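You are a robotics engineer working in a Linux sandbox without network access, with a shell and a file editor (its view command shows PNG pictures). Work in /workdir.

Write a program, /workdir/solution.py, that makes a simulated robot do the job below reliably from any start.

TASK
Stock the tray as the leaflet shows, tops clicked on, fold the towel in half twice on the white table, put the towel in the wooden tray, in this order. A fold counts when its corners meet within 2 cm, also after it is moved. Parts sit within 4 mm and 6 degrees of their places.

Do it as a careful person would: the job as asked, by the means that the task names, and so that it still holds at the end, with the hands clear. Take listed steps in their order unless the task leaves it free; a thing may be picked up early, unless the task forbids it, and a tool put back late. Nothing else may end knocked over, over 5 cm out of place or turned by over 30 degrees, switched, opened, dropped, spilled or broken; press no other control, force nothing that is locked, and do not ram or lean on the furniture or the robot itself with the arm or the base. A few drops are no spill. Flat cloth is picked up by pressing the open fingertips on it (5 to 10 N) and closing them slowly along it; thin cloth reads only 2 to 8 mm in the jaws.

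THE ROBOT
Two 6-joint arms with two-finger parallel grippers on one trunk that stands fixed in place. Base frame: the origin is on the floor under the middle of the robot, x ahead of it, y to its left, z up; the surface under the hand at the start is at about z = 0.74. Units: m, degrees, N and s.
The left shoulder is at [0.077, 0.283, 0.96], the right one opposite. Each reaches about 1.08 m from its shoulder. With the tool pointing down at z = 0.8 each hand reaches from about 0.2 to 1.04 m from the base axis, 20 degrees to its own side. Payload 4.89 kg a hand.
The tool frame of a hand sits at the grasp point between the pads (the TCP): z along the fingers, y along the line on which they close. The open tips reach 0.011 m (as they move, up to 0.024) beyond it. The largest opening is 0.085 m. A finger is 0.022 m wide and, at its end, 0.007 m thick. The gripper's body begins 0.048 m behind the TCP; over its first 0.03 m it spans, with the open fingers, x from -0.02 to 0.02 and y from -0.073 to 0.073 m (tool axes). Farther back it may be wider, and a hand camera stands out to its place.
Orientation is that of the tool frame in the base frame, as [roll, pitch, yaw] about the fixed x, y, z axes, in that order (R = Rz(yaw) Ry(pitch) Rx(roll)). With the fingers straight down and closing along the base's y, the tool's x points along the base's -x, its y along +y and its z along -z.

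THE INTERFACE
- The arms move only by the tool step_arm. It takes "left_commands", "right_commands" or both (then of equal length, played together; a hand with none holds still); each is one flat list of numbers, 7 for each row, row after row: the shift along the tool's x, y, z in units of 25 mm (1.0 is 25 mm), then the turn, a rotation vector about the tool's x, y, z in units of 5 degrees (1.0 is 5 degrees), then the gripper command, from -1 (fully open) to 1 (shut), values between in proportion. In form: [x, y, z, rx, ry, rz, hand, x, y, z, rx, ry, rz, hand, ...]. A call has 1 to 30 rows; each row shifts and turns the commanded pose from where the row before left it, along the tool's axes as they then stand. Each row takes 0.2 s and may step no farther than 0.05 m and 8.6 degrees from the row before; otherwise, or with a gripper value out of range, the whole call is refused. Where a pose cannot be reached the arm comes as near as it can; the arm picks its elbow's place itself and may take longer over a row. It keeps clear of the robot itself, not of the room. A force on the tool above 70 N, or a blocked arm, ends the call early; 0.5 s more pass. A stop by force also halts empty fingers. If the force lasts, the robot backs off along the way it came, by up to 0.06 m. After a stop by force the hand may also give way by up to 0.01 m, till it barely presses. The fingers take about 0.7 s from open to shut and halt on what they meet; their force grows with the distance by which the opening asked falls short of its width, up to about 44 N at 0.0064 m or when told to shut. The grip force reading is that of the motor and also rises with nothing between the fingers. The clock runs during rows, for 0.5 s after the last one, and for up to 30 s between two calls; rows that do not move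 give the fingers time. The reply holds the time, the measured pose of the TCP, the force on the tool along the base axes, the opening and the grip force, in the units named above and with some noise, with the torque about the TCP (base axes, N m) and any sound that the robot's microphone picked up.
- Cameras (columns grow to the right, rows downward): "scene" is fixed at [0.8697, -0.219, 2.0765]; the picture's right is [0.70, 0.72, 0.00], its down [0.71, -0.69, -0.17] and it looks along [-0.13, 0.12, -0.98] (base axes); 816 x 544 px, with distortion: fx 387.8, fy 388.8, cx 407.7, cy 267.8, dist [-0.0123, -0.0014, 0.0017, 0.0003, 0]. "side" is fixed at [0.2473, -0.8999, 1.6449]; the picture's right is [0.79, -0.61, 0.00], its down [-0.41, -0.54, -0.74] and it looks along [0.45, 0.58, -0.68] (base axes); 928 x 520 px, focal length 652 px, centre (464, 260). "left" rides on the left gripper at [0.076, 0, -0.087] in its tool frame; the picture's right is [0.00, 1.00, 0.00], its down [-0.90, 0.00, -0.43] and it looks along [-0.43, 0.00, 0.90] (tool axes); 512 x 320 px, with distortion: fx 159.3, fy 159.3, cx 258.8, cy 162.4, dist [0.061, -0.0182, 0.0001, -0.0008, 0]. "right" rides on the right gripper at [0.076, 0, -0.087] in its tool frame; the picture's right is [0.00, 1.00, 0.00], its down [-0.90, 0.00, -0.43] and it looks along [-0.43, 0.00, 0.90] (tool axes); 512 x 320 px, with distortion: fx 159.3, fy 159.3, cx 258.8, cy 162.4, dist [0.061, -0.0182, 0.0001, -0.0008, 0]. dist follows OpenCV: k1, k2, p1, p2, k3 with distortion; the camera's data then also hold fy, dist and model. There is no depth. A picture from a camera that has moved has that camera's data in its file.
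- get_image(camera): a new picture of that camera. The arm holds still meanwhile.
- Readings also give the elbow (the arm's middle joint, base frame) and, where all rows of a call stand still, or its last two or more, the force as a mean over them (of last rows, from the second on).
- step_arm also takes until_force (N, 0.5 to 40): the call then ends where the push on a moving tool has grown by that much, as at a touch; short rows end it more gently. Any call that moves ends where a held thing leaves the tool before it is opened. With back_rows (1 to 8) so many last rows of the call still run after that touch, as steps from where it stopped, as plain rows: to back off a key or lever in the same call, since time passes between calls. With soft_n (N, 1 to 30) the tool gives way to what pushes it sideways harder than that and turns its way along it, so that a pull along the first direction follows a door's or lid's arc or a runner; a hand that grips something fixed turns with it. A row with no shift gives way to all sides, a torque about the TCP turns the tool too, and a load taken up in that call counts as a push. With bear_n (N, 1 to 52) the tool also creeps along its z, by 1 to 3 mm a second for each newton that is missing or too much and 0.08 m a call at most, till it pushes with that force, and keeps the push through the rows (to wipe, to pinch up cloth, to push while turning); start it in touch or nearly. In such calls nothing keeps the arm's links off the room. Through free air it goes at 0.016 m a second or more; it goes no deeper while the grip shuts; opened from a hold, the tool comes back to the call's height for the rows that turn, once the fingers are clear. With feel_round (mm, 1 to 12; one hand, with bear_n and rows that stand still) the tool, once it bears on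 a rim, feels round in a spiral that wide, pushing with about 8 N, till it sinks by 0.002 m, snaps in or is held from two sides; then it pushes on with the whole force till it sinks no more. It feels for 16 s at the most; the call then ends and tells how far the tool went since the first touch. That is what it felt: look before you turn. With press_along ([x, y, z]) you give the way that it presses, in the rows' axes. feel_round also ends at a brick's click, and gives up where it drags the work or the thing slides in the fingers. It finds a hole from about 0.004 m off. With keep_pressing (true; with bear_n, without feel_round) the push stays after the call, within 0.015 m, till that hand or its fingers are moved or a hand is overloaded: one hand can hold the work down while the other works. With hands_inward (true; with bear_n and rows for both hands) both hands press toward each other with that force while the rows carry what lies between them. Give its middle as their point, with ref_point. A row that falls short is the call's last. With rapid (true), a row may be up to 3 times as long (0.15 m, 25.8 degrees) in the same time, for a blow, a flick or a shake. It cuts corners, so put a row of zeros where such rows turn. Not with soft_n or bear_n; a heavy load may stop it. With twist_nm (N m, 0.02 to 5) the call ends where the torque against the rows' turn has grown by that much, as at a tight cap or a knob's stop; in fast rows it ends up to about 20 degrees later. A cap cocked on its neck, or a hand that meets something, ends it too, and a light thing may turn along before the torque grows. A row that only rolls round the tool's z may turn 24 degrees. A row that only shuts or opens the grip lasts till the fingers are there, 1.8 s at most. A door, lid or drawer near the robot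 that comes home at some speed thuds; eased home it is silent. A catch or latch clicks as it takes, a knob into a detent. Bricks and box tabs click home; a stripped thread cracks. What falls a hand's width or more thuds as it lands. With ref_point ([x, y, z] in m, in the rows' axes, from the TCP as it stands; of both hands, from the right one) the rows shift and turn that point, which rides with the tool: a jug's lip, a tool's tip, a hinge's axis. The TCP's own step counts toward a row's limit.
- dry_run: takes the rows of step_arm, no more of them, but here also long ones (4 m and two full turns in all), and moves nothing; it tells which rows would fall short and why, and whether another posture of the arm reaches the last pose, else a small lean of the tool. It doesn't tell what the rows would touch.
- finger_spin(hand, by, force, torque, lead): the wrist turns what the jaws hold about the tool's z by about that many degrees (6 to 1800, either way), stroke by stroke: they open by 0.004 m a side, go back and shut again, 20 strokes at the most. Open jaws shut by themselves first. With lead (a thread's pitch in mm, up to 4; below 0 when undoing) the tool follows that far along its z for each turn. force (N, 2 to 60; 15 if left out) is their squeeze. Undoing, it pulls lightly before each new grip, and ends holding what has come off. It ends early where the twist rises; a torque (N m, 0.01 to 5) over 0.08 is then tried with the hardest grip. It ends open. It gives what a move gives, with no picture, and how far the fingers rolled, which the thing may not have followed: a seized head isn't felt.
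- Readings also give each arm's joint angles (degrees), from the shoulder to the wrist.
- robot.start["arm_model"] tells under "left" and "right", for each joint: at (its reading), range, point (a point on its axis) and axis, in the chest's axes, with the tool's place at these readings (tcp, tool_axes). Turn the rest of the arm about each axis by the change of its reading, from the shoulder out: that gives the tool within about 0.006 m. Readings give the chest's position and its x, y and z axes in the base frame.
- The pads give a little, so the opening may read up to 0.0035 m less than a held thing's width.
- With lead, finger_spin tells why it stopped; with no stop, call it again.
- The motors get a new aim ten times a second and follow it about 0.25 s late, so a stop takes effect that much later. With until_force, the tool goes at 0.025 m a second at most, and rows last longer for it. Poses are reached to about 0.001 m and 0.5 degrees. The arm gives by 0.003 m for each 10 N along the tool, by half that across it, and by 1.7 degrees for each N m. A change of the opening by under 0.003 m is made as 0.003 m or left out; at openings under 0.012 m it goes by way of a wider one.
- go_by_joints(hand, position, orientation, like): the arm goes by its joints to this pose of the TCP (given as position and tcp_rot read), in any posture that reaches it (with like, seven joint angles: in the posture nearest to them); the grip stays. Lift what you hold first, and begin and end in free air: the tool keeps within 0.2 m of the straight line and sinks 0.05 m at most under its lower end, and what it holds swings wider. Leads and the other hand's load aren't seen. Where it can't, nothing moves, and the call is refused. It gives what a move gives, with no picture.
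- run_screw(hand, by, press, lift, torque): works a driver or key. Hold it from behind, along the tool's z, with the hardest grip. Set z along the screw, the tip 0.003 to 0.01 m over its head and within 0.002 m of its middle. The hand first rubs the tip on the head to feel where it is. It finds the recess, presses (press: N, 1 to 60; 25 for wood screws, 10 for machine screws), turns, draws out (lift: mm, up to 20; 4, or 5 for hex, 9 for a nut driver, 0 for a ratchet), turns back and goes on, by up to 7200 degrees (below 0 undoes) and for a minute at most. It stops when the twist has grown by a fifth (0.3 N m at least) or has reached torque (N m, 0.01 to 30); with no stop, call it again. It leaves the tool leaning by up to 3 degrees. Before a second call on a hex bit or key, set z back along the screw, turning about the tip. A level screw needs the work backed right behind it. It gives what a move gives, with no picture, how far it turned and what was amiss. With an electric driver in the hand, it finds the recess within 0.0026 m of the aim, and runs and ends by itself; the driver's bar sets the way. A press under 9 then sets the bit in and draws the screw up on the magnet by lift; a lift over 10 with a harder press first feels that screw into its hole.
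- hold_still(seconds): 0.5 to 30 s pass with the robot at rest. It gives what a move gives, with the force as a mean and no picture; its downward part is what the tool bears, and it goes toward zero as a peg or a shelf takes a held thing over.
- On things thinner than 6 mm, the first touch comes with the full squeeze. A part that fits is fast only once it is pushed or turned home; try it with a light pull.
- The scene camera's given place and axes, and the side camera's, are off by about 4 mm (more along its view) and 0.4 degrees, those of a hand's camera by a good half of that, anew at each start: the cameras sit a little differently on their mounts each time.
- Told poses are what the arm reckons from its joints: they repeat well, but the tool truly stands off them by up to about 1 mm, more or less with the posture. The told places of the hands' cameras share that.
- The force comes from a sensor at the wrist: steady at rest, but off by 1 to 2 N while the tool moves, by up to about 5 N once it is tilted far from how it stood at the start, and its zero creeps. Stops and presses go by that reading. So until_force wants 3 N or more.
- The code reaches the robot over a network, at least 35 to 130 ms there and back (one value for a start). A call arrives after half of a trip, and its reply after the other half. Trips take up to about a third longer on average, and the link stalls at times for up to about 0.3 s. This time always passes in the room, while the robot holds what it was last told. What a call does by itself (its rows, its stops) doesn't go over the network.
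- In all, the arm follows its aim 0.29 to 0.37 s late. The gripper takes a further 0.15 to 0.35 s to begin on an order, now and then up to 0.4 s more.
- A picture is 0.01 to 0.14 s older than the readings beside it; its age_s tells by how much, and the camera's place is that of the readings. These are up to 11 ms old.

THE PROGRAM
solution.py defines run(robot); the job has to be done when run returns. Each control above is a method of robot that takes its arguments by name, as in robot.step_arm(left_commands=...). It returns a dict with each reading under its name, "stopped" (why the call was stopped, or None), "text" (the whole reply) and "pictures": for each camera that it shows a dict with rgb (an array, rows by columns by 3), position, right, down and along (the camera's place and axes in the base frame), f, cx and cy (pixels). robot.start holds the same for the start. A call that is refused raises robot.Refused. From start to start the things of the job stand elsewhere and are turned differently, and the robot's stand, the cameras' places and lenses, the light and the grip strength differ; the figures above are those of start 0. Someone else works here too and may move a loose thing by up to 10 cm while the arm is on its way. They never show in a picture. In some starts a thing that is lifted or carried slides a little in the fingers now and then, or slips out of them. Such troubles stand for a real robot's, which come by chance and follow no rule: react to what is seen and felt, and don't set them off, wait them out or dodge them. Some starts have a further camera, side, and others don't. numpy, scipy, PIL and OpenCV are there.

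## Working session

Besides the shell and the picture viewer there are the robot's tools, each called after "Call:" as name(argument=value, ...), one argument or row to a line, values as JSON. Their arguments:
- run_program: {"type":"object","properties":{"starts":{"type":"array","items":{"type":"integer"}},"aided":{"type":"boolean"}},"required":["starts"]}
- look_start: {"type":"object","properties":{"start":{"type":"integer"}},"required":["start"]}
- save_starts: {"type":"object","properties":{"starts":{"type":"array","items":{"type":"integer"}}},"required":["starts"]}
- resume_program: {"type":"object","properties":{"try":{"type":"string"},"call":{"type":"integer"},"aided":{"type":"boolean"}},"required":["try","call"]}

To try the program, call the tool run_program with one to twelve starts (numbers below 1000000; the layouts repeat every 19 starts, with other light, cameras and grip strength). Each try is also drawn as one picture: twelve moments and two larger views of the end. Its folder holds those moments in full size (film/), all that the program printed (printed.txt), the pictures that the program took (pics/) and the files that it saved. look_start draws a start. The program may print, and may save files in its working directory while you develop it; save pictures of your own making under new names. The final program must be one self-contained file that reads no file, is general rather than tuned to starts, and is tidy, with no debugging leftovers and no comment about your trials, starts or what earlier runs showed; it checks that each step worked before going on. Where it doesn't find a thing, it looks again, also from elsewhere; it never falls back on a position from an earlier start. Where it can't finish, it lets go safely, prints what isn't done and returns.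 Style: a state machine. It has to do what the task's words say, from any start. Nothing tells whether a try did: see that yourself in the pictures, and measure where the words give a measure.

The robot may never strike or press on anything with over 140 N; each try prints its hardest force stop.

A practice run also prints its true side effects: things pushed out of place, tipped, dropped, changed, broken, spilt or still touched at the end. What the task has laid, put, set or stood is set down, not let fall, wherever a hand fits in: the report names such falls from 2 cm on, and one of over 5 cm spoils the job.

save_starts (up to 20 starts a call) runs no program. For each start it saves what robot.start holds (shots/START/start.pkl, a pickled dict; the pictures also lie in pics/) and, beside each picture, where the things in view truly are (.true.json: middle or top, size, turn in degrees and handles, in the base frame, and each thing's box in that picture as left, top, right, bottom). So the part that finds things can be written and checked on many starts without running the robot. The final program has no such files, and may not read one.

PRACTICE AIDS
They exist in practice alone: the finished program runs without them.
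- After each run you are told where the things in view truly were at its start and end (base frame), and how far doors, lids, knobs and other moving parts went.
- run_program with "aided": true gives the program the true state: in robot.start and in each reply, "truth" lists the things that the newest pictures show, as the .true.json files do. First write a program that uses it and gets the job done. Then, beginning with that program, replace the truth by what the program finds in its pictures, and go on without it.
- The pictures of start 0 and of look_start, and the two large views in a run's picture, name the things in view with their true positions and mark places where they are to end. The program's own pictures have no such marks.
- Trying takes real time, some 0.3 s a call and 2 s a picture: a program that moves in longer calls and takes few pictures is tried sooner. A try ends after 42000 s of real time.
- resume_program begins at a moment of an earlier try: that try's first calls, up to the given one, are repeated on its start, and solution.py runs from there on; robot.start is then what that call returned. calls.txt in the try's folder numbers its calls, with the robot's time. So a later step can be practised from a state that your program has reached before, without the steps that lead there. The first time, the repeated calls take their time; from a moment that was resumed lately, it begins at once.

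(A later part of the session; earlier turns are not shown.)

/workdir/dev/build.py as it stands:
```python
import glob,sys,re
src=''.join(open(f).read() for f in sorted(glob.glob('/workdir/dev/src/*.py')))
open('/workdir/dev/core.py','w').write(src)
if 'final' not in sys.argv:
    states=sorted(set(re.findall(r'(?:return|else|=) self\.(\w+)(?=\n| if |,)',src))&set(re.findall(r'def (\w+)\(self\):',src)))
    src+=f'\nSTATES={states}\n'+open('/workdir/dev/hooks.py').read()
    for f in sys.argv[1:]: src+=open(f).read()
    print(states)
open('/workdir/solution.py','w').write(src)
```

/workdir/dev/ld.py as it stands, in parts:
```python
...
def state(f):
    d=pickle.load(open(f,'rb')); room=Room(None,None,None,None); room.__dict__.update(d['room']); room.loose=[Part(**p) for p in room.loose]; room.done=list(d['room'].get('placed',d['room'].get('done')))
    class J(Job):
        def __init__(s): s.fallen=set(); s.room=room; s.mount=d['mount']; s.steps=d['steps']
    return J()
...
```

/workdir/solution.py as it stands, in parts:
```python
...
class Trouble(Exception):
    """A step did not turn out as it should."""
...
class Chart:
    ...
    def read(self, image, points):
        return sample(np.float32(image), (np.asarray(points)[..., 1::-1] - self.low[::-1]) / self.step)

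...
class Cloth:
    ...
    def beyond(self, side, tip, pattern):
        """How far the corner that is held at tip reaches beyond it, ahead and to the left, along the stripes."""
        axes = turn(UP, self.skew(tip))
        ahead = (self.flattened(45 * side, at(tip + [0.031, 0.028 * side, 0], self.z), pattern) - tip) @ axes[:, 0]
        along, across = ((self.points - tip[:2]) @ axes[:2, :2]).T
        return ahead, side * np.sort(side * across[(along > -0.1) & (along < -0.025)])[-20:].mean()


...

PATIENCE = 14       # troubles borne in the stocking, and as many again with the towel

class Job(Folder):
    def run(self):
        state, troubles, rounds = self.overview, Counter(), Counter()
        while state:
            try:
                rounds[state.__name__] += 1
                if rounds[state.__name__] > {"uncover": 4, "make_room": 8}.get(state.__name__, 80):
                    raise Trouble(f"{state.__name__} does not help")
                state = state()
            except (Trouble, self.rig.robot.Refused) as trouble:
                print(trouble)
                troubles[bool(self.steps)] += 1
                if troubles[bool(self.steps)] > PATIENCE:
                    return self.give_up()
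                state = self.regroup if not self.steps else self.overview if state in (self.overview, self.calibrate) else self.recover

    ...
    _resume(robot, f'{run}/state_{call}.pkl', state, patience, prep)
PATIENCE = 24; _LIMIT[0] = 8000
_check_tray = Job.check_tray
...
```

```bash
cd /workdir && sed -n '1,/^class Rig/p' dev/src/a_geometry.py && cat dev/src/e_worker.py
```

```text
import copy
import re
from collections import Counter
from dataclasses import dataclass
from itertools import product

import cv2
import numpy as np
from scipy.ndimage import gaussian_filter1d
from scipy.optimize import least_squares
from scipy.sparse import coo_matrix, csgraph
from scipy.spatial import cKDTree
from scipy.spatial.transform import Rotation, Slerp

HANDS = ("left", "right")
SIDE = {"left": 1.0, "right": -1.0}
OTHER = {"left": "right", "right": "left"}
AHEAD, LEFT, UP = np.eye(3)
OPEN = 0.085
CAMERA = np.array([0.076, 0.0, -0.087])
CAMERA_AXES = np.array([[0.0, 1.0, 0.0], [-0.902, 0.0, -0.431], [-0.431, 0.0, 0.902]])
MOUNT_SPREAD = np.array([0.003, 0.003, 0.006, 0.005, 0.005, 0.005])

TABLE, TABLE_Z = np.array([0.70, 1.20]), 0.74
TRAY, TRAY_TOP, TRAY_FLOOR = np.array([0.28, 0.284]), 0.766, 0.746
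WELLS = np.array([[0.102, 0.066 * k, 0.0] for k in (1.5, 0.5, -0.5, -1.5)])
HOLLOW, HOLLOW_MIDDLE = np.array([0.198, 0.27]), np.array([-0.034, 0.0, 0.0])
HOLDER = np.array([0.10, 0.044])


class Trouble(Exception):
    """A step did not turn out as it should."""


# ---------------------------------------------------------------- geometry

def unit(v):
    v = np.asarray(v, float)
    return v / (np.linalg.norm(v, axis=-1, keepdims=True) + 1e-12)


def heading(deg):
    return np.array([np.cos(np.radians(deg)), np.sin(np.radians(deg)), 0.0])


def bearing(v):
    return np.degrees(np.arctan2(v[1], v[0]))


def turn(axis, deg):
    return Rotation.from_rotvec(unit(axis) * np.radians(deg)).as_matrix()


def tool(yaw=0.0, pitch=0.0):
    """Fingers down and closing along y, swung forward by pitch, then turned by yaw."""
    return turn(UP, yaw) @ turn([0, 1, 0], -pitch) @ np.diag([-1.0, 1.0, -1.0])


def at(xy, z):
    return np.array([xy[0], xy[1], z], float)


def apart(a, b):
    """The level distance between two points."""
    return float(np.hypot(a[0] - b[0], a[1] - b[1]))


def raised(pose, by):
    return pose[0] + by * UP, pose[1]


def angle_between(a, b):
    return np.degrees(np.arccos(np.clip((np.sum(a * b) - 1) / 2, -1, 1)))


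def frame(axis):
    """A rotation whose z is the given axis."""
    z = unit(axis)
    x = unit(np.cross([0, 1, 0] if abs(z[1]) < 0.9 else [1, 0, 0], z))
    return np.c_[x, np.cross(z, x), z]


def circle(count):
    a = np.linspace(0, 2 * np.pi, count, endpoint=False)
    return np.c_[np.cos(a), np.sin(a), 0 * a]


def square(reach, step):
    a = np.arange(-reach, reach + step / 2, step)
    return np.stack(np.meshgrid(a, a, [0.0]), -1).reshape(-1, 3)


def ramp(value, low, high):
    return np.clip((value - low) / (high - low), 0, 1)


def effort(a, b):
    """The number of full-speed rows between two poses."""
    return max(np.linalg.norm(b[0] - a[0]) / 0.048, angle_between(a[1], b[1]) / 8.3)


def length(poses):
    return sum(effort(a, b) for a, b in zip(poses, poses[1:]))


def sweep(poses, count):
    """count poses, evenly spaced in effort, from just after the first pose to the last."""
    marks = np.cumsum([0.0] + [effort(a, b) + 1e-6 for a, b in zip(poses, poses[1:])])
    ts = np.minimum(np.linspace(0, marks[-1], count + 1)[1:], marks[-1])
    places = np.array([np.interp(ts, marks, column) for column in np.array([p for p, _ in poses]).T]).T
    return list(zip(places, Slerp(marks, Rotation.from_matrix([R for _, R in poses]))(ts).as_matrix()))


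# ---------------------------------------------------------------- the arms

def azimuth(hand, p):
    """The direction in which the arm lies when its hand hangs over p."""
    d = np.array(p[:2]) - [0.06, 0.42 * SIDE[hand]]
    return bearing(d) + SIDE[hand] * np.degrees(np.arcsin(0.134 / max(np.linalg.norm(d), 0.2)))


def posture(hand, pose, bend=16, fold=148):
    """The wrist's roll and the places of the elbow and the wrist joints; None if the pose is out of easy reach."""
    (p, R), side = pose, SIDE[hand]
    base, flange = np.array([0.06, 0.42 * side, 0.96]), p - 0.242 * R[:, 2]
    out = heading(azimuth(hand, flange))
    across = np.array([-out[1], out[0], 0.0])
    if apart(flange, base) < 0.2 or abs(R[:, 2] @ across) > 0.95:
        return None
    link = unit(np.cross(R[:, 2], across))
    wrist = flange - 0.1 * link
    x, z = (wrist - base) @ out, wrist[2] - base[2]
    elbow = np.arccos(np.clip((x * x + z * z - 0.425 ** 2 - 0.392 ** 2) / (2 * 0.425 * 0.392), -1, 1))
    shoulder = np.arctan2(x, z) - np.arctan2(0.392 * np.sin(elbow), 0.425 + 0.392 * np.cos(elbow))
    nod = np.degrees(shoulder + elbow + np.arctan2(link[2], link @ out))
    roll = np.degrees(np.arctan2(R[:, 1] @ link, -R[:, 0] @ link))
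    if not (bend < np.degrees(elbow) < fold and shoulder > -0.6 and -50 < nod < 255 and abs(roll) < 173 - bend / 2):
        return None
    return roll, np.array([base + 0.425 * (np.sin(shoulder) * out + np.cos(shoulder) * UP),
                           wrist + 0.127 * side * across, wrist, flange])


def leaning(hand, p, yaw=None, level=False):
    """The pose at p with the fingers down, or leaning outward just enough to be reached. level: both fingertips stay at one height."""
    out = azimuth(hand, p)
    yaw = out if yaw is None else yaw
    for lean in range(0, 91, 3):
        pose = np.array(p, float), turn(heading((yaw if level else out) - 90), lean) @ tool(yaw)
        if posture(hand, pose, 26):
            break
    return pose


def within(hand, pose):
    """The pose, drawn in or pushed out just enough to be reached."""
    out = heading(azimuth(hand, pose[0]))
    shifted = [(pose[0] + d * out, pose[1]) for d in sorted(np.arange(-20, 11) / 100, key=abs)]
    return next((pose for pose in shifted if posture(hand, pose, 14)), pose)


def tip_reach(opening):
    """How far the fingertips stand beyond the tool's origin."""
    return 0.025 - 0.014 * (opening / OPEN) ** 2.4


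def hand_spheres(opening):
    """The fingers (first 18), the gripper's body, its camera and the wrist, as x, y, z, radius in tool axes."""
    tip, half = tip_reach(opening), opening / 2
    finger = [(x, half + 0.004, tip - d, 0.0045) for x in (-0.0075, 0, 0.0075) for d in (0.0045, 0.012)]
    finger += [(x, half + 0.006, tip - 0.022, 0.007) for x in (-0.005, 0.005)] + [(0, half + 0.009, tip - 0.035, 0.011)]
    knuckle = [(0, half + 0.014, tip - 0.049, 0.014), (0, 0.032 + 0.5 * half, -0.052, 0.02), (0, 0.045, -0.075, 0.022)]
    body = [(0, 0, -0.068, 0.021), (0, 0, -0.105, 0.042), (0, 0, -0.15, 0.045), (0, 0, -0.2, 0.05),
            (0.082, 0, -0.098, 0.028), (0.05, 0, -0.12, 0.015), (-0.048, 0, -0.13, 0.022)]
    return np.array([(x, s * y, z, r) for x, y, z, r in finger + knuckle for s in (-1, 1)] + body)


def carried(spheres, pose):
    return np.c_[spheres[:, :3] @ pose[1].T + pose[0], spheres[:, 3]]


def arm_spheres(hand, pose):
    """The forearm and the wrist; none if the pose is out of reach."""
    arm = posture(hand, pose, 0)
    joints = np.vstack([np.linspace(*arm[1][:2], 6), arm[1][2:]]) if arm else np.zeros((0, 3))
    return np.c_[joints, np.full(len(joints), 0.062)]


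def whole_arm(hand, pose):
    return np.vstack([arm_spheres(hand, pose), carried(hand_spheres(OPEN)[18:], pose)])


def between(a, b):
    """The least gap between two sets of spheres."""
    return (np.linalg.norm(a[:, None, :3] - b[:, :3], axis=-1) - a[:, 3:] - b[:, 3]).min(initial=1.0)


class Rig:


# ---------------------------------------------------------------- looking, going, taking and setting down

ORIGIN = np.zeros(3), np.eye(3)


class Worker:
    def __init__(self, robot):
        self.rig, self.room = Rig(robot), None
        self.mount = {camera: np.zeros(6) for camera in ("left", "right", "scene", "side")}
        self.held, self.taken = dict.fromkeys(HANDS), {}
        self.fallen, self.strayed, self.missed = set(), set(), []

    def view(self, camera):
        view = View(self.rig.picture(camera), self.mount[camera])
        for hand in HANDS:
            pose, spheres = self.rig.pose(hand), hand_spheres(min(self.rig.width(hand), OPEN))
            view.hide(carried(spheres[:-5] if hand == camera else spheres, pose) + [0, 0, 0, 0.002])
            if hand != camera:
                view.hide(arm_spheres(hand, pose) + [0, 0, 0, 0.008])
        return view

    def bulk(self, hand, opening=0.0):
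        """The spheres of a hand with what it holds, or with all the room between its fingers, in tool axes."""
        width = min(max(self.rig.width(hand), opening), OPEN)
        inner = [self.held[hand].spheres()] if self.held[hand] else [hand_spheres(share * width)[:18] for share in (0, 0.33, 0.66)]
        return np.vstack([hand_spheres(width)] + inner)

    def way(self, hand, goal, opening=0.0):
        plan = self.room.low_way if self.held[hand] else self.room.way
        return plan(hand, self.rig.pose(hand), goal, self.bulk(hand, opening))

    def travel(self, opening=None, **goals):
        """Takes the named hands to their poses over whatever is in the way; an idle hand makes room first."""
        ways = {hand: self.way(hand, goal, opening or 0.0) for hand, goal in goals.items()}
        for hand, way in ways.items():
            idle, there = OTHER[hand], whole_arm(OTHER[hand], self.rig.pose(OTHER[hand]))
            if idle not in goals and goals[hand] is not PARKED[hand] and effort(self.rig.pose(idle), PARKED[idle]) > 0.5 \
                    and min(between(whole_arm(hand, pose), there) for pose in sweep(way, 12)) < 0.1:
                self.travel(**{idle: PARKED[idle]})
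        openings = {}
        for hand in ways if opening is not None else ():
            if opening > self.rig.opening[hand] and ways[hand][0][0][2] > self.rig.pose(hand)[0][2] + 0.01:
                self.rig.go(hand, ways[hand].pop(0))
            openings[hand] = opening
        self.follow(ways, openings)

    def follow(self, ways, openings):
        def short():
            return max(np.linalg.norm(self.rig.pose(hand)[0] - way[-1][0]) for hand, way in ways.items())

        stopped = self.rig.move(ways, 0.45 if any(self.held[hand] for hand in ways) else 1.0, openings, rest=1)
        if not stopped and short() > 0.002:
            stopped = self.rig.settle(ways)
        if stopped or short() > 0.012:
            raise Trouble(f"a hand did not get where it should ({stopped})")

    def safe(self, hand, p, R=None):
        """The pose at p, raised till it is well clear of everything."""
        for rise in np.arange(0, 0.2, 0.02):
            pose = leaning(hand, p + rise * UP, 0) if R is None else (p + rise * UP, R)
            if self.room.clearance(hand, [pose], hand_spheres(OPEN)) > 0.025:
                return pose
        return PARKED[hand]

    def examine(self, hand, part, like, opening=OPEN):
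        """Looks at a part from close above and corrects its pose. Returns whether it is there."""
        room, misses = self.room, 0
        for _ in range(4):
            point = part.point(part.kind.telling) if part.upright or part.name == "pourer" else part.middle()
            distance = 0.17 if part.lying and part.name != "pourer" else 0.125
            self.travel(opening, **{hand: room.lookout(hand, point, like, opening, distance + 0.02 * misses)})
            view = room.bare(self.view(hand)) if part.name in self.fallen else self.view(hand)
            if part.name == "pourer":
                chart = Chart(point - 0.045, point + 0.045, 0.001)
                plug = chart.peaks(likeness("pourer", chart, view)[0] * chart.near(point, 0.025))[0][1]
                seen = fit_part([view], "pourer", resting("pourer", room.ground(plug)), 0.0048)
            else:
                seen = fit_part([view], part.name, resting(part.name, room.ground(point), part.name in self.fallen), 0.02)
            if seen.score < part.kind.sure:
                if misses:
                    return False
                like, misses = turn(UP, -50 * SIDE[hand]) @ like, 1
                continue
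            off = apart(seen.foot, part.foot)
            part.foot, part.axes, part.score = seen.foot, seen.axes, seen.score
            if off < (0.005 if part.name in self.fallen else 0.015):
                break
        return True

    def check_others(self, hand, target):
        """The other loose parts have to be where they were, for a load is carried low between them."""
        views = [self.view(hand), self.view("scene")]
        for part in self.room.loose:
            seeing = [view for view, reach in zip(views, (0.35, np.inf))
                      if apart(view.position, part.foot) < reach and view.sees(part.middle() + 0.025 * circle(6)).all()]
            scores = [best_pose([view], part.name, [(part.foot, part.axes)], square(0.008, 0.002)).score for view in seeing]
            if part is not target and part.name not in self.strayed and max(scores, default=1) < part.kind.sure - 0.17:
                self.strayed.add(part.name)
                raise Trouble(f"the {part.name} has been moved")

    def has(self, hand):
        """Whether the hand still holds its part."""
        return self.held[hand] is not None and self.rig.width(hand) > self.taken[hand].width / 2

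    def lower(self, hand, pose):
        """Goes down to a pose, slowly at the end, till something bears. Returns how far above the pose that was."""
        if not self.rig.go(hand, raised(pose, 0.004), pace=0.1, until_force=5):
            self.rig.go(hand, raised(pose, -0.009), pace=0.03, until_force=4)
        return self.rig.pose(hand)[0][2] - pose[0][2]

    def shut_on(self, hand, part, grasp):
        """Shuts the jaws on a part and notes how it sits in them."""
        self.rig.grip(hand, 0.0)
        if not grasp.width - 0.0055 < self.rig.width(hand) < grasp.width + 0.003:
            self.missed.append(part.middle())
            self.rig.grip(hand, grasp.opening)
            raise Trouble(f"the {part.name} is not in the jaws")
        held = part.moved(self.rig.pose(hand), ORIGIN)
        self.held[hand] = Part(part.name, held.foot * [1, 0, 1], frame(held.axes[:, 2] * [1, 0, 1]))
        self.taken[hand] = grasp

    def take(self, hand, part, grasp):
        self.travel(grasp.opening, **{hand: raised(grasp.pose, part.posts()[:, 3].max() + 0.04 - grasp.pose[0][2])})
        if self.rig.go(hand, grasp.pose, pace=0.1, until_force=6, rest=1):
            self.rig.shift(hand, 0.05 * UP)
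            raise Trouble(f"the fingers met something on the way to the {part.name}")
        self.shut_on(hand, part, grasp)
        self.room.loose.remove(part)
        self.rig.shift(hand, 0.01 * UP, pace=0.15)

    def let_go(self, hand):
        """Opens the hand a little and draws it back along its fingers, till they are clear of the part."""
        depth = tip_reach(0) + 0.012 - self.held[hand].spheres()[:, 2].min()
        self.rig.grip(hand, self.rig.width(hand) + 0.016, rows=3)
        self.held[hand] = None
        self.rig.shift(hand, -depth * self.rig.pose(hand)[1][:, 2], pace=0.4)
```

```bash
cd /workdir && cat dev/src/h_stock.py
```

```text
# ---------------------------------------------------------------- stocking the tray

RIM = {"pourer": 0.0105, "top": 0.009}        # how far above its seat a part meets the rim; 0.02 at the wells
PRESSES = {"pourer": ((20, 0.0108), (35, 0.007), (48, 0.007)), "top": ((20, 0.011),)}      # forces, and from how far above the seat on
STEPS = [("oil", 0), ("vinegar", 1), ("pourer", 0), ("pourer", 1), ("salt", 2), ("pepper", 3), ("top", 2), ("top", 3)]
SURVEY = {"left": [(-0.2, 0.46), (-0.02, 0.46), (0.13, 0.42), (0.13, 0.22), (-0.02, 0.2), (-0.2, 0.2), (-0.17, -0.08)],
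          "right": [(-0.17, -0.5), (-0.15, -0.3), (-0.02, -0.08)]}


class Stocker(ClothWorker):
    """The states that stock the tray. Each state is a method that returns the next one."""

    def __init__(self, robot):
        super().__init__(robot)
        self.steps, self.part, self.hand, self.clicks = list(STEPS), None, "left", 0
        self.uncovered, self.rubbed = False, False

    def overview(self):
        self.rig.move({hand: [PARKED[hand]] for hand in HANDS}, openings=dict.fromkeys(HANDS, OPEN))
        for camera in ["scene", "scene"] + ["side"] * ("side" in self.rig.robot.start["pictures"]):
            view = self.view(camera)
            clear, table = find_table(view)
            found = [find_block(view, table, TRAY, range(-30, 31, 3)), find_block(view, table, HOLDER, range(-90, 90, 10)),
                     find_leaflet(view, table)]
            if clear > 0.3 and min(score for score, _ in found) > 0.4:
                self.room = Room(table, *(place for _, place in found))
                return self.calibrate
        raise Trouble("the table, the tray, the holder or the leaflet is not to be seen")

    def calibrate(self):
        """Finds the tray exactly, and with it how each camera sits on its mount."""
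        room, scene = self.room, self.view("scene")
        wells = (room.well(1, 0) + room.well(2, 0)) / 2
        rights = [self.safe("right", wells + offset, tool(yaw, pitch)) for offset, yaw, pitch in (
            ([-0.02, 0, 0.89], 0, 0), ([-0.05, 0, 0.88], 0, 35), ([-0.04, 0.02, 0.9], -80, 0), ([-0.04, -0.02, 0.9], 80, 0))]
        views = {hand: [] for hand in HANDS}
        for k, offset in enumerate(SURVEY["left"]):
            goals = {"left": self.safe("left", at(room.table + offset, 0.96)), "right": rights[k] if k < 4 else PARKED["right"]}
            self.travel(OPEN, **goals)
            for hand in HANDS[:2 if k < 4 else 1]:
                views[hand].append(self.view(hand))
        first, shifts = views["right"][0], square(0.03, 0.0015)
        room.tray[:2] += shifts[first.agreement(tray_outline(room.tray, first), shifts).argmax(), :2]
        x, share = fit_outline(views["right"], tray_outline, np.r_[room.tray, np.zeros(6)], np.r_[0.01, 0.01, 2, MOUNT_SPREAD],
                               (7, 5, 3, 2, 2), mounted=True)
        if share < 0.6:
            raise Trouble("the tray's wells are not clearly seen")
        room.table, room.tray, self.mount["right"] = room.table + x[:2] - room.tray[:2], x[:3], x[3:]
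        shifts = np.arange(-0.035, 0.035, 0.001)[:, None] * AHEAD
        room.table = room.table + shifts[sum(view.agreement(table_outline(room.table), shifts) for view in views["left"]).argmax(), :2]
        x, _ = fit_outline(views["left"], lambda x, view: joined(table_outline(x), tray_outline(room.tray, view)),
                           np.r_[room.table, np.zeros(6)], np.r_[0.01, 0.01, MOUNT_SPREAD], (6, 4, 2.5, 2), mounted=True)
        room.table, self.mount["left"] = x[:2], x[2:]
        self.mount["scene"], _ = fit_outline([scene], lambda x, view: joined(table_outline(room.table), tray_outline(room.tray, view)),
                                             np.zeros(6), 2 * MOUNT_SPREAD, (7, 5, 3, 2), mounted=True)
        room.holder, room.leaflet = find_block(scene, room.table, HOLDER, range(-90, 90, 5))[1], find_leaflet(scene, room.table)[1]
        return self.inventory(views["left"] + views["right"][:1])

    def survey(self):
        """Looks over the whole table anew."""
        room, views = self.room, {hand: [] for hand in HANDS}
        room.done = STEPS[:len(STEPS) - len(self.steps)]
        for k in range(len(SURVEY["left"])):
            goals = {hand: self.safe(hand, at(room.table + offsets[k], 0.96)) for hand, offsets in SURVEY.items() if k < len(offsets)}
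            self.travel(OPEN, **{**PARKED, **goals})
            for hand in goals:
                views[hand].append(self.view(hand))
        room.tray = follow_tray(views["right"], room.tray)
        return self.inventory([room.bare(view) for view in views["left"] + views["right"]])

    def inventory(self, views):
        """Lists the towel and the parts that are still to be stocked; a doubtful one gets a close look."""
        room = self.room
        chart = Chart(room.table - TABLE / 2, room.table + TABLE / 2, 0.002)
        free = room.fixed_gap(chart.points(TABLE_Z + 0.01).reshape(-1, 3)).reshape(chart.xy.shape[:2]) > 0.002
        cloth = towel_mask(chart, views, TABLE_Z + 0.02)
        depth = cv2.distanceTransform(np.uint8(cloth), cv2.DIST_L2, 3)[::8, ::8] * chart.step
        tops = TABLE_Z + np.minimum(0.035 + depth[depth > 0], 0.07)
        room.towel, room.loose, spare = np.c_[chart.xy[::8, ::8][depth > 0], np.full(len(tops), 0.012), tops], [], {}
        for name in KINDS:
            wanted, allowed = sum(step[0] == name for step in self.steps), free.copy()
            for part in room.loose:
                allowed &= ~chart.near(part.middle(), {"pourer": 0.027, "salt": 0.038}.get(name, 0.033))
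            found = candidates(name, chart, views, allowed, room.ground, name in self.fallen) if wanted else []
            found.sort(key=lambda part: sum(apart(part.middle(), place) < 0.02 for place in self.missed))
            room.loose, spare[name] = room.loose + found[:wanted], found[wanted:wanted + 3]
        doubtful = [part for part in room.loose if part.score < part.kind.sure + 0.08]
        while doubtful:
            part = doubtful.pop(0)
            hand = "left" if part.foot[1] > room.table[1] - 0.1 else "right"
            if not self.examine(hand, part, self.rig.pose(hand)[1]):
                room.loose.remove(part)
                room.loose += spare[part.name][:1]
                doubtful += spare[part.name][:1]
                del spare[part.name][:1]
        return self.choose if len(room.loose) == len(self.steps) or self.uncovered else self.uncover

    def choose(self):
        """Decides which part comes next, and how it is got."""
        if not self.steps:
            return self.stocked
        room, name = self.room, self.steps[0][0]
        found = sorted((part for part in room.loose if part.name == name), key=lambda part: part.foot[1])
        bare = [part for part in found if part.lying and name != "pourer" or post_gap(at(part.middle(), TABLE_Z)[None], room.towel) > 0.012]
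        for self.part in bare:
            if self.part.foot[1] < room.table[1] + 0.3 and room.final_grasp(self.part):
                return self.pick
            for self.hand in HANDS:
                if room.plain_grasp(self.hand, self.part, tool()):
                    return self.fetch
        if bare:
            return self.make_room
        if found or name in self.fallen:
            return self.uncover
        self.fallen.add(name)
        raise Trouble(f"no {name} is to be seen")

    def make_room(self):
        """Sets aside the neighbour of a part that can't be taken."""
        for part in sorted(self.room.loose, key=lambda part: apart(part.middle(), self.part.middle()))[1:]:
            for self.hand in HANDS:
                if apart(part.middle(), self.part.middle()) < 0.16 and self.room.plain_grasp(self.hand, part, tool()):
                    self.part = part
                    return self.fetch
        return self.drag

    def drag(self):
        """Draws a part that lies too near a wall into the open, under shut fingertips."""
        rig, room, part = self.rig, self.room, self.part
        middle, top = part.middle(), part.posts()[:, 3].max()
        way = max(0.03 * circle(16), key=lambda way: min(room.fixed_gap(middle[None] + way)[0], post_gap(middle[None] + way, room.posts(part))[0]))
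        for hand, pitch, yaw in product(HANDS[::-1], (0, 20), sorted(range(-150, 151, 30), key=abs)):
            pose = pinching(middle, top, yaw, pitch, 0.0)
            goal = pose[0] + way, pose[1]
            if not (part.upright and part.name != "top") and room.clearance(hand, [pose, goal], hand_spheres(0.0), target=part) > 0.002:
                self.travel(0.0, **{hand: raised(pose, 0.03)})
                self.lower(hand, pose)
                rig.press(hand, 3, 1.6)
                rig.shift(hand, way, pace=0.1, bear_n=3, press_along=(-pose[1][2]).tolist())
                rig.shift(hand, 0.05 * UP)
                return self.survey
        raise Trouble(f"there is no room to take the {part.name}")

    def uncover(self):
        """Moves the towel to the freest place, for it may hide a part or lie against one."""
        self.uncovered = True
        room, hand = self.room, self.pinch_up()
        spots = Chart(room.table + [-0.24, -0.04], room.table + [0.14, 0.48], 0.02).points(TABLE_Z + 0.012).reshape(-1, 3)
        spots = spots[[bool(posture(hand, leaning(hand, at(spot, 1.33)))) for spot in spots]]
        self.lay_heap(hand, spots[room.free_gap(spots).argmax()])
        return self.survey

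    def seize(self, hand, plan):
        """Looks at the chosen part once more and takes it by the grasp that plan gives. Returns whether there was one."""
        part = self.part
        grasp = plan(part)
        if not self.examine(hand, part, grasp.pose[1], 0.06):
            raise Trouble(f"the {part.name} is not where it was")
        self.check_others(hand, part)
        grasp = plan(part)
        if grasp:
            self.take(hand, part, grasp)
        return grasp is not None

    def fetch(self):
        """Takes a part that the right hand can't fit from where it is."""
        hand, like = self.hand, tool(azimuth(self.hand, self.part.foot))
        if not self.seize(hand, lambda part: self.room.plain_grasp(hand, part, like)):
            return self.choose
        return self.hand_over if self.part.upright or self.part.lying else self.turn_over

    def passing(self, giver, posts):
        """The giver's pose in which its top faces the other hand, and that hand's orientation; both are reached straight from their posts."""
        held, taker, spheres = self.held[giver], OTHER[giver], hand_spheres(0.064)
        tilt = turn(LEFT, -np.degrees(np.arctan2(held.axes[0, 2], held.axes[2, 2])))
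        for ahead, z, y, yaw, pitch, roll, sign in product((0.1, 0.05, 0.16), (1.02, 1.08, 1.14), (0.0, 0.1, -0.1), (65, 75, 55), (70, 50),
                                                           range(0, 360, 45), (1, -1)):
            axes, point = tool(-yaw * SIDE[giver], pitch) @ turn(UP, roll), at([max(self.spot(ahead)[0], 0.52), y], z)
            pose, R = (point - axes @ tilt @ held.foot, axes @ tilt), axes @ turn([1, sign, 0], 180)
            ways = {giver: [pose], taker: [(point - back * R[:, 2], R) for back in (0.1, 0.02)]}
            if all(posture(hand, way[-1], 22) for hand, way in ways.items()) \
                    and all(self.room.clearance(hand, sweep([posts[hand]] + way, 24), spheres, 22) > 0.02 for hand, way in ways.items()):
                return pose, R
        raise Trouble("there is no room to pass the top on")

    def turn_over(self):
        """Passes a top that lay on its head to the other hand, which takes it the right way up."""
        rig, giver, taker = self.rig, self.hand, OTHER[self.hand]
        posts = {hand: leaning(hand, self.spot(0.12, 0.26 * SIDE[hand] - 0.06, 0.28)) for hand in HANDS}
        pose, R = self.passing(giver, posts)
        part = self.held[giver].moved(ORIGIN, pose)
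        width, tips = part.kind.width, part.kind.tips
        there, ready = ((part.point(tips) - (tip_reach(width) + back) * R[:, 2], R) for back in (0.0, 0.08))
        self.travel(**{giver: posts[giver]})
        self.follow({taker: self.way(taker, posts[taker])}, {taker: width + 0.022})
        self.follow({giver: [pose], taker: [ready]}, {})
        passed = not rig.go(taker, there, pace=0.15, until_force=6, rest=1) and self.has(giver)
        if passed:
            self.shut_on(taker, part, Grasp(pinching(part.foot, TABLE_Z + tips, azimuth(taker, posts[taker][0]), 0, width), width, width + 0.022))
            self.let_go(giver)
        self.follow({giver: [posts[giver]], taker: [ready, posts[taker]]}, {})
        if not passed:
            raise Trouble("the top could not be passed on")
        self.travel(**{giver: PARKED[giver]})
        self.hand = taker
        return self.hand_over

    def hand_over(self):
        self.set_down(self.hand)
        return self.choose

    def set_down(self, hand):
        """Sets the held part down in a free place, turned as the right hand needs it."""
        room, (p, R) = self.room, self.taken[hand].pose
        part = self.held[hand].moved(ORIGIN, (p, R))
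        spots = Chart(room.table + [-0.24, -0.12], room.table + [-0.02, 0.2], 0.02).points(TABLE_Z + 0.012).reshape(-1, 3)
        for spot in spots[np.argsort(0.1 * spots[:, 1] + 0.05 * spots[:, 0] - np.minimum(room.free_gap(spots), 0.08))][:40]:
            for T in (turn(UP, a) for a in sorted(range(-165, 181, 15), key=abs)):
                pose = at(spot, TABLE_Z) + T @ (p - room.ground(part.middle())), T @ R
                there = part.moved((p, R), pose)
                if room.clearance(hand, [raised(pose, 0.012), raised(pose, 0.12)], hand_spheres(part.kind.width + 0.016)) > 0.012 \
                        and (there.upright or abs(bearing(there.axes[:, 2])) < 80) and room.final_grasp(there):
                    self.travel(**{hand: raised(pose, 0.02)})
                    self.lower(hand, pose)
                    if not self.has(hand):
                        raise Trouble(f"the {part.name} slipped from the jaws")
                    self.let_go(hand)
                    room.loose.append(there)
                    return
        raise Trouble("no free place to set a part down")

    def pick(self):
        return self.fit if self.seize("right", self.room.final_grasp) else self.choose

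    def seat(self):
        """Where the foot of the next part belongs."""
        return self.room.seated(self.steps[0]).foot

    def fit(self):
        """Puts the held part in its well or on its bearer. It is pressed only once it is below the rim."""
        rig, held, name = self.rig, self.held["right"], self.steps[0][0]
        pitch, rim = np.degrees(np.arctan2(-held.axes[0, 2], -held.axes[2, 2])), RIM.get(name, 0.02)
        R = tool(self.room.tray[2] + (0 if abs(pitch) > 25 else 90), pitch)
        pose = self.seat() - R @ held.foot, R

        def above():
            return rig.pose("right")[0][2] - pose[0][2]

        self.travel(right=raised(pose, rim + 0.02))
        self.clicks = rig.clicks
        rig.go("right", raised(pose, rim + 0.009), pace=0.2, rest=1)
        self.rubbed = self.lower("right", pose) > 0.6 * rim and name != "pourer" and self.has("right")
        if self.rubbed:
            rig.press("right", 8, 1.0, feel_round=4)
        for force, highest in PRESSES.get(name, ()):
            if rig.clicks == self.clicks and self.has("right") and above() < highest:
                rig.press("right", force, 2.4)
                rig.settle(["right"], 1)
        down = -0.012 < above() < {"pourer": 0.006, "top": 0.003}.get(name, 0.011)
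        if not self.has("right") or not down and rig.clicks == self.clicks:
            rig.go("right", raised(pose, rim + 0.02), pace=0.3)
            raise Trouble(f"the {name} did not go into its place")
        self.let_go("right")
        return self.check

    def check(self):
        """A cruet or shaker has to be seen in its well; a top or pourer has to have clicked."""
        part = self.room.seated(self.steps[0])
        self.room.done = STEPS[:len(STEPS) - len(self.steps) + 1]
        if not ((self.rig.clicks > self.clicks or self.press_home(part)) if part.name in SEAT else self.in_well(part)):
            self.fallen.add(part.name)
            raise Trouble(f"the {part.name} is not fast in its place")
        self.steps.pop(0)
        return self.survey if self.rubbed else self.choose

    def in_well(self, part):
        self.travel(0.06, right=self.room.lookout("right", part.point(part.kind.telling), tool(90), 0.06))
        view = self.view("right")
        view, sure = (view.tinted(TINTS[part.name]), 0.15) if part.name in TINTS else (view, 0.35)
        return best_pose([view], part.name, [(part.foot, part.axes)], square(0.004, 0.001)).score > sure

    def press_home(self, part):
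        """Presses on a top, or on a pourer's collar, with the fingertips. Returns whether it clicks."""
        rig, (opening, height) = self.rig, (0.0095, 0.021) if part.name == "pourer" else (0.0, TOP.height)
        pose = part.point(height + tip_reach(opening)), tool(self.room.tray[2] + 90)
        rig.shift("right", 0.02 * UP)
        rig.go("right", raised(pose, 0.05), opening=opening, rest=3)
        rig.go("right", raised(pose, 0.014), pace=0.2)
        if -0.004 < self.lower("right", pose) < (0.012 if part.name == "pourer" else 0.006):
            for force in (30, 42, 52):
                if rig.clicks == self.clicks:
                    rig.press("right", force, 2.4)
        rig.shift("right", 0.05 * UP)
        return rig.clicks > self.clicks

    def recover(self):
        """Frees the hands before the table is looked over again. A part that was lost over its place is sought there first."""
        following = self.survey
        self.rig.settle(HANDS)
        for hand in HANDS:
            if self.has(hand):
                self.set_down(hand)
            elif self.held[hand]:
                part, self.held[hand] = self.held[hand].moved(ORIGIN, self.rig.pose(hand)), None
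                self.fallen.add(part.name)
                if apart(part.foot, self.seat()) < 0.015:
                    self.clicks, following = self.rig.clicks, self.check
        return following
```

```bash
cd /workdir && python - <<'E'
import sys; sys.path.insert(0,'dev'); from ed import *
sub('a_geometry','import copy\n','''"""Stocks the tray as the leaflet shows, folds the towel in half twice and lays it in the tray.

The job is a state machine: each state is a method of Stocker or Folder that checks its own work and returns the next state.
A state that fails raises Trouble, and Job leads back to one that looks afresh.
"""
import copy
''')
sub('z_main','PATIENCE = 14 ','PATIENCE = 24 ')
sub('z_main','.get(state.__name__, 80)','.get(state.__name__, 200)')
sub('f_cloth','''        return ahead, side * np.sort(side * across[(along > -0.1) & (along < -0.025)])[-20:].mean()''','''        behind = across[(along > -0.1) & (along < -0.025)]
        if len(behind) < 100:
            raise Trouble("the towel does not lie behind the hands")
        return ahead, side * np.sort(side * behind)[-20:].mean()''')
E
python dev/build.py final && python - <<'E'
import ast,re,collections
s=open('/workdir/solution.py').read(); t=ast.parse(s)
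words=collections.Counter(re.findall(r'\w+',s))
for n in ast.walk(t):
    if isinstance(n,(ast.FunctionDef,ast.ClassDef)) and words[n.name]<2: print('unused def',n.name)
    if isinstance(n,ast.Name) and isinstance(n.ctx,ast.Store) and words[n.id]<2: print('unused name',n.id,n.lineno)
    if isinstance(n,ast.Attribute) and isinstance(n.ctx,ast.Store) and words[n.attr]<2: print('unused attr',n.attr)
    if isinstance(n,ast.alias) and words[(n.asname or n.name)]<2: print('unused import',n.name)
for f in ast.walk(t):
    if isinstance(f,ast.FunctionDef):
        st={n.id for n in ast.walk(f) if isinstance(n,ast.Name) and isinstance(n.ctx,ast.Store)}|{a.arg for a in f.args.args}
        ld={n.id for n in ast.walk(f) if isinstance(n,ast.Name) and isinstance(n.ctx,ast.Load)}
        u=st-ld-{'_','self'}
        if u: print(f.name,u)
print(len(s.split('\n')),max(map(len,s.split('\n'))))
print([l for l in s.split('\n') if re.search(r'truth|open\(|pickle|start \d|trial|earlier|run \d|print\(',l)])
E
grep -n "def peaks" -A14 solution.py
```

```text
2121 150
['                print(trouble)', '        print("Not done: " + ", ".join(undone + ["the towel in the tray"]))', '                print(trouble)']
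472:    def peaks(self, score, count=1, gap=0.0):
473-        score, found = score.copy(), []
474-        for _ in range(count):
475-            k = np.unravel_index(score.argmax(), score.shape)
476-            found.append((score[k], self.xy[k]))
477-            score[self.near(self.xy[k], gap)] = -np.inf
478-        return found
479-
480-
481-# ---------------------------------------------------------------- the table and what stands fast on it
482-
483-def rectangle(size, count):
484-    """Points along a rectangle about the origin, their tangents and the outward normals."""
485-    normals = np.repeat([heading(a) for a in (0, 90, 180, 270)], count, axis=0)
486-    tangents = np.cross(UP, normals)
```

```bash
cd /workdir && python -c "import solution" && cp solution.py dev/final_v1.py && cp -r dev/src dev/src_v1
```

```text
(no output)
```

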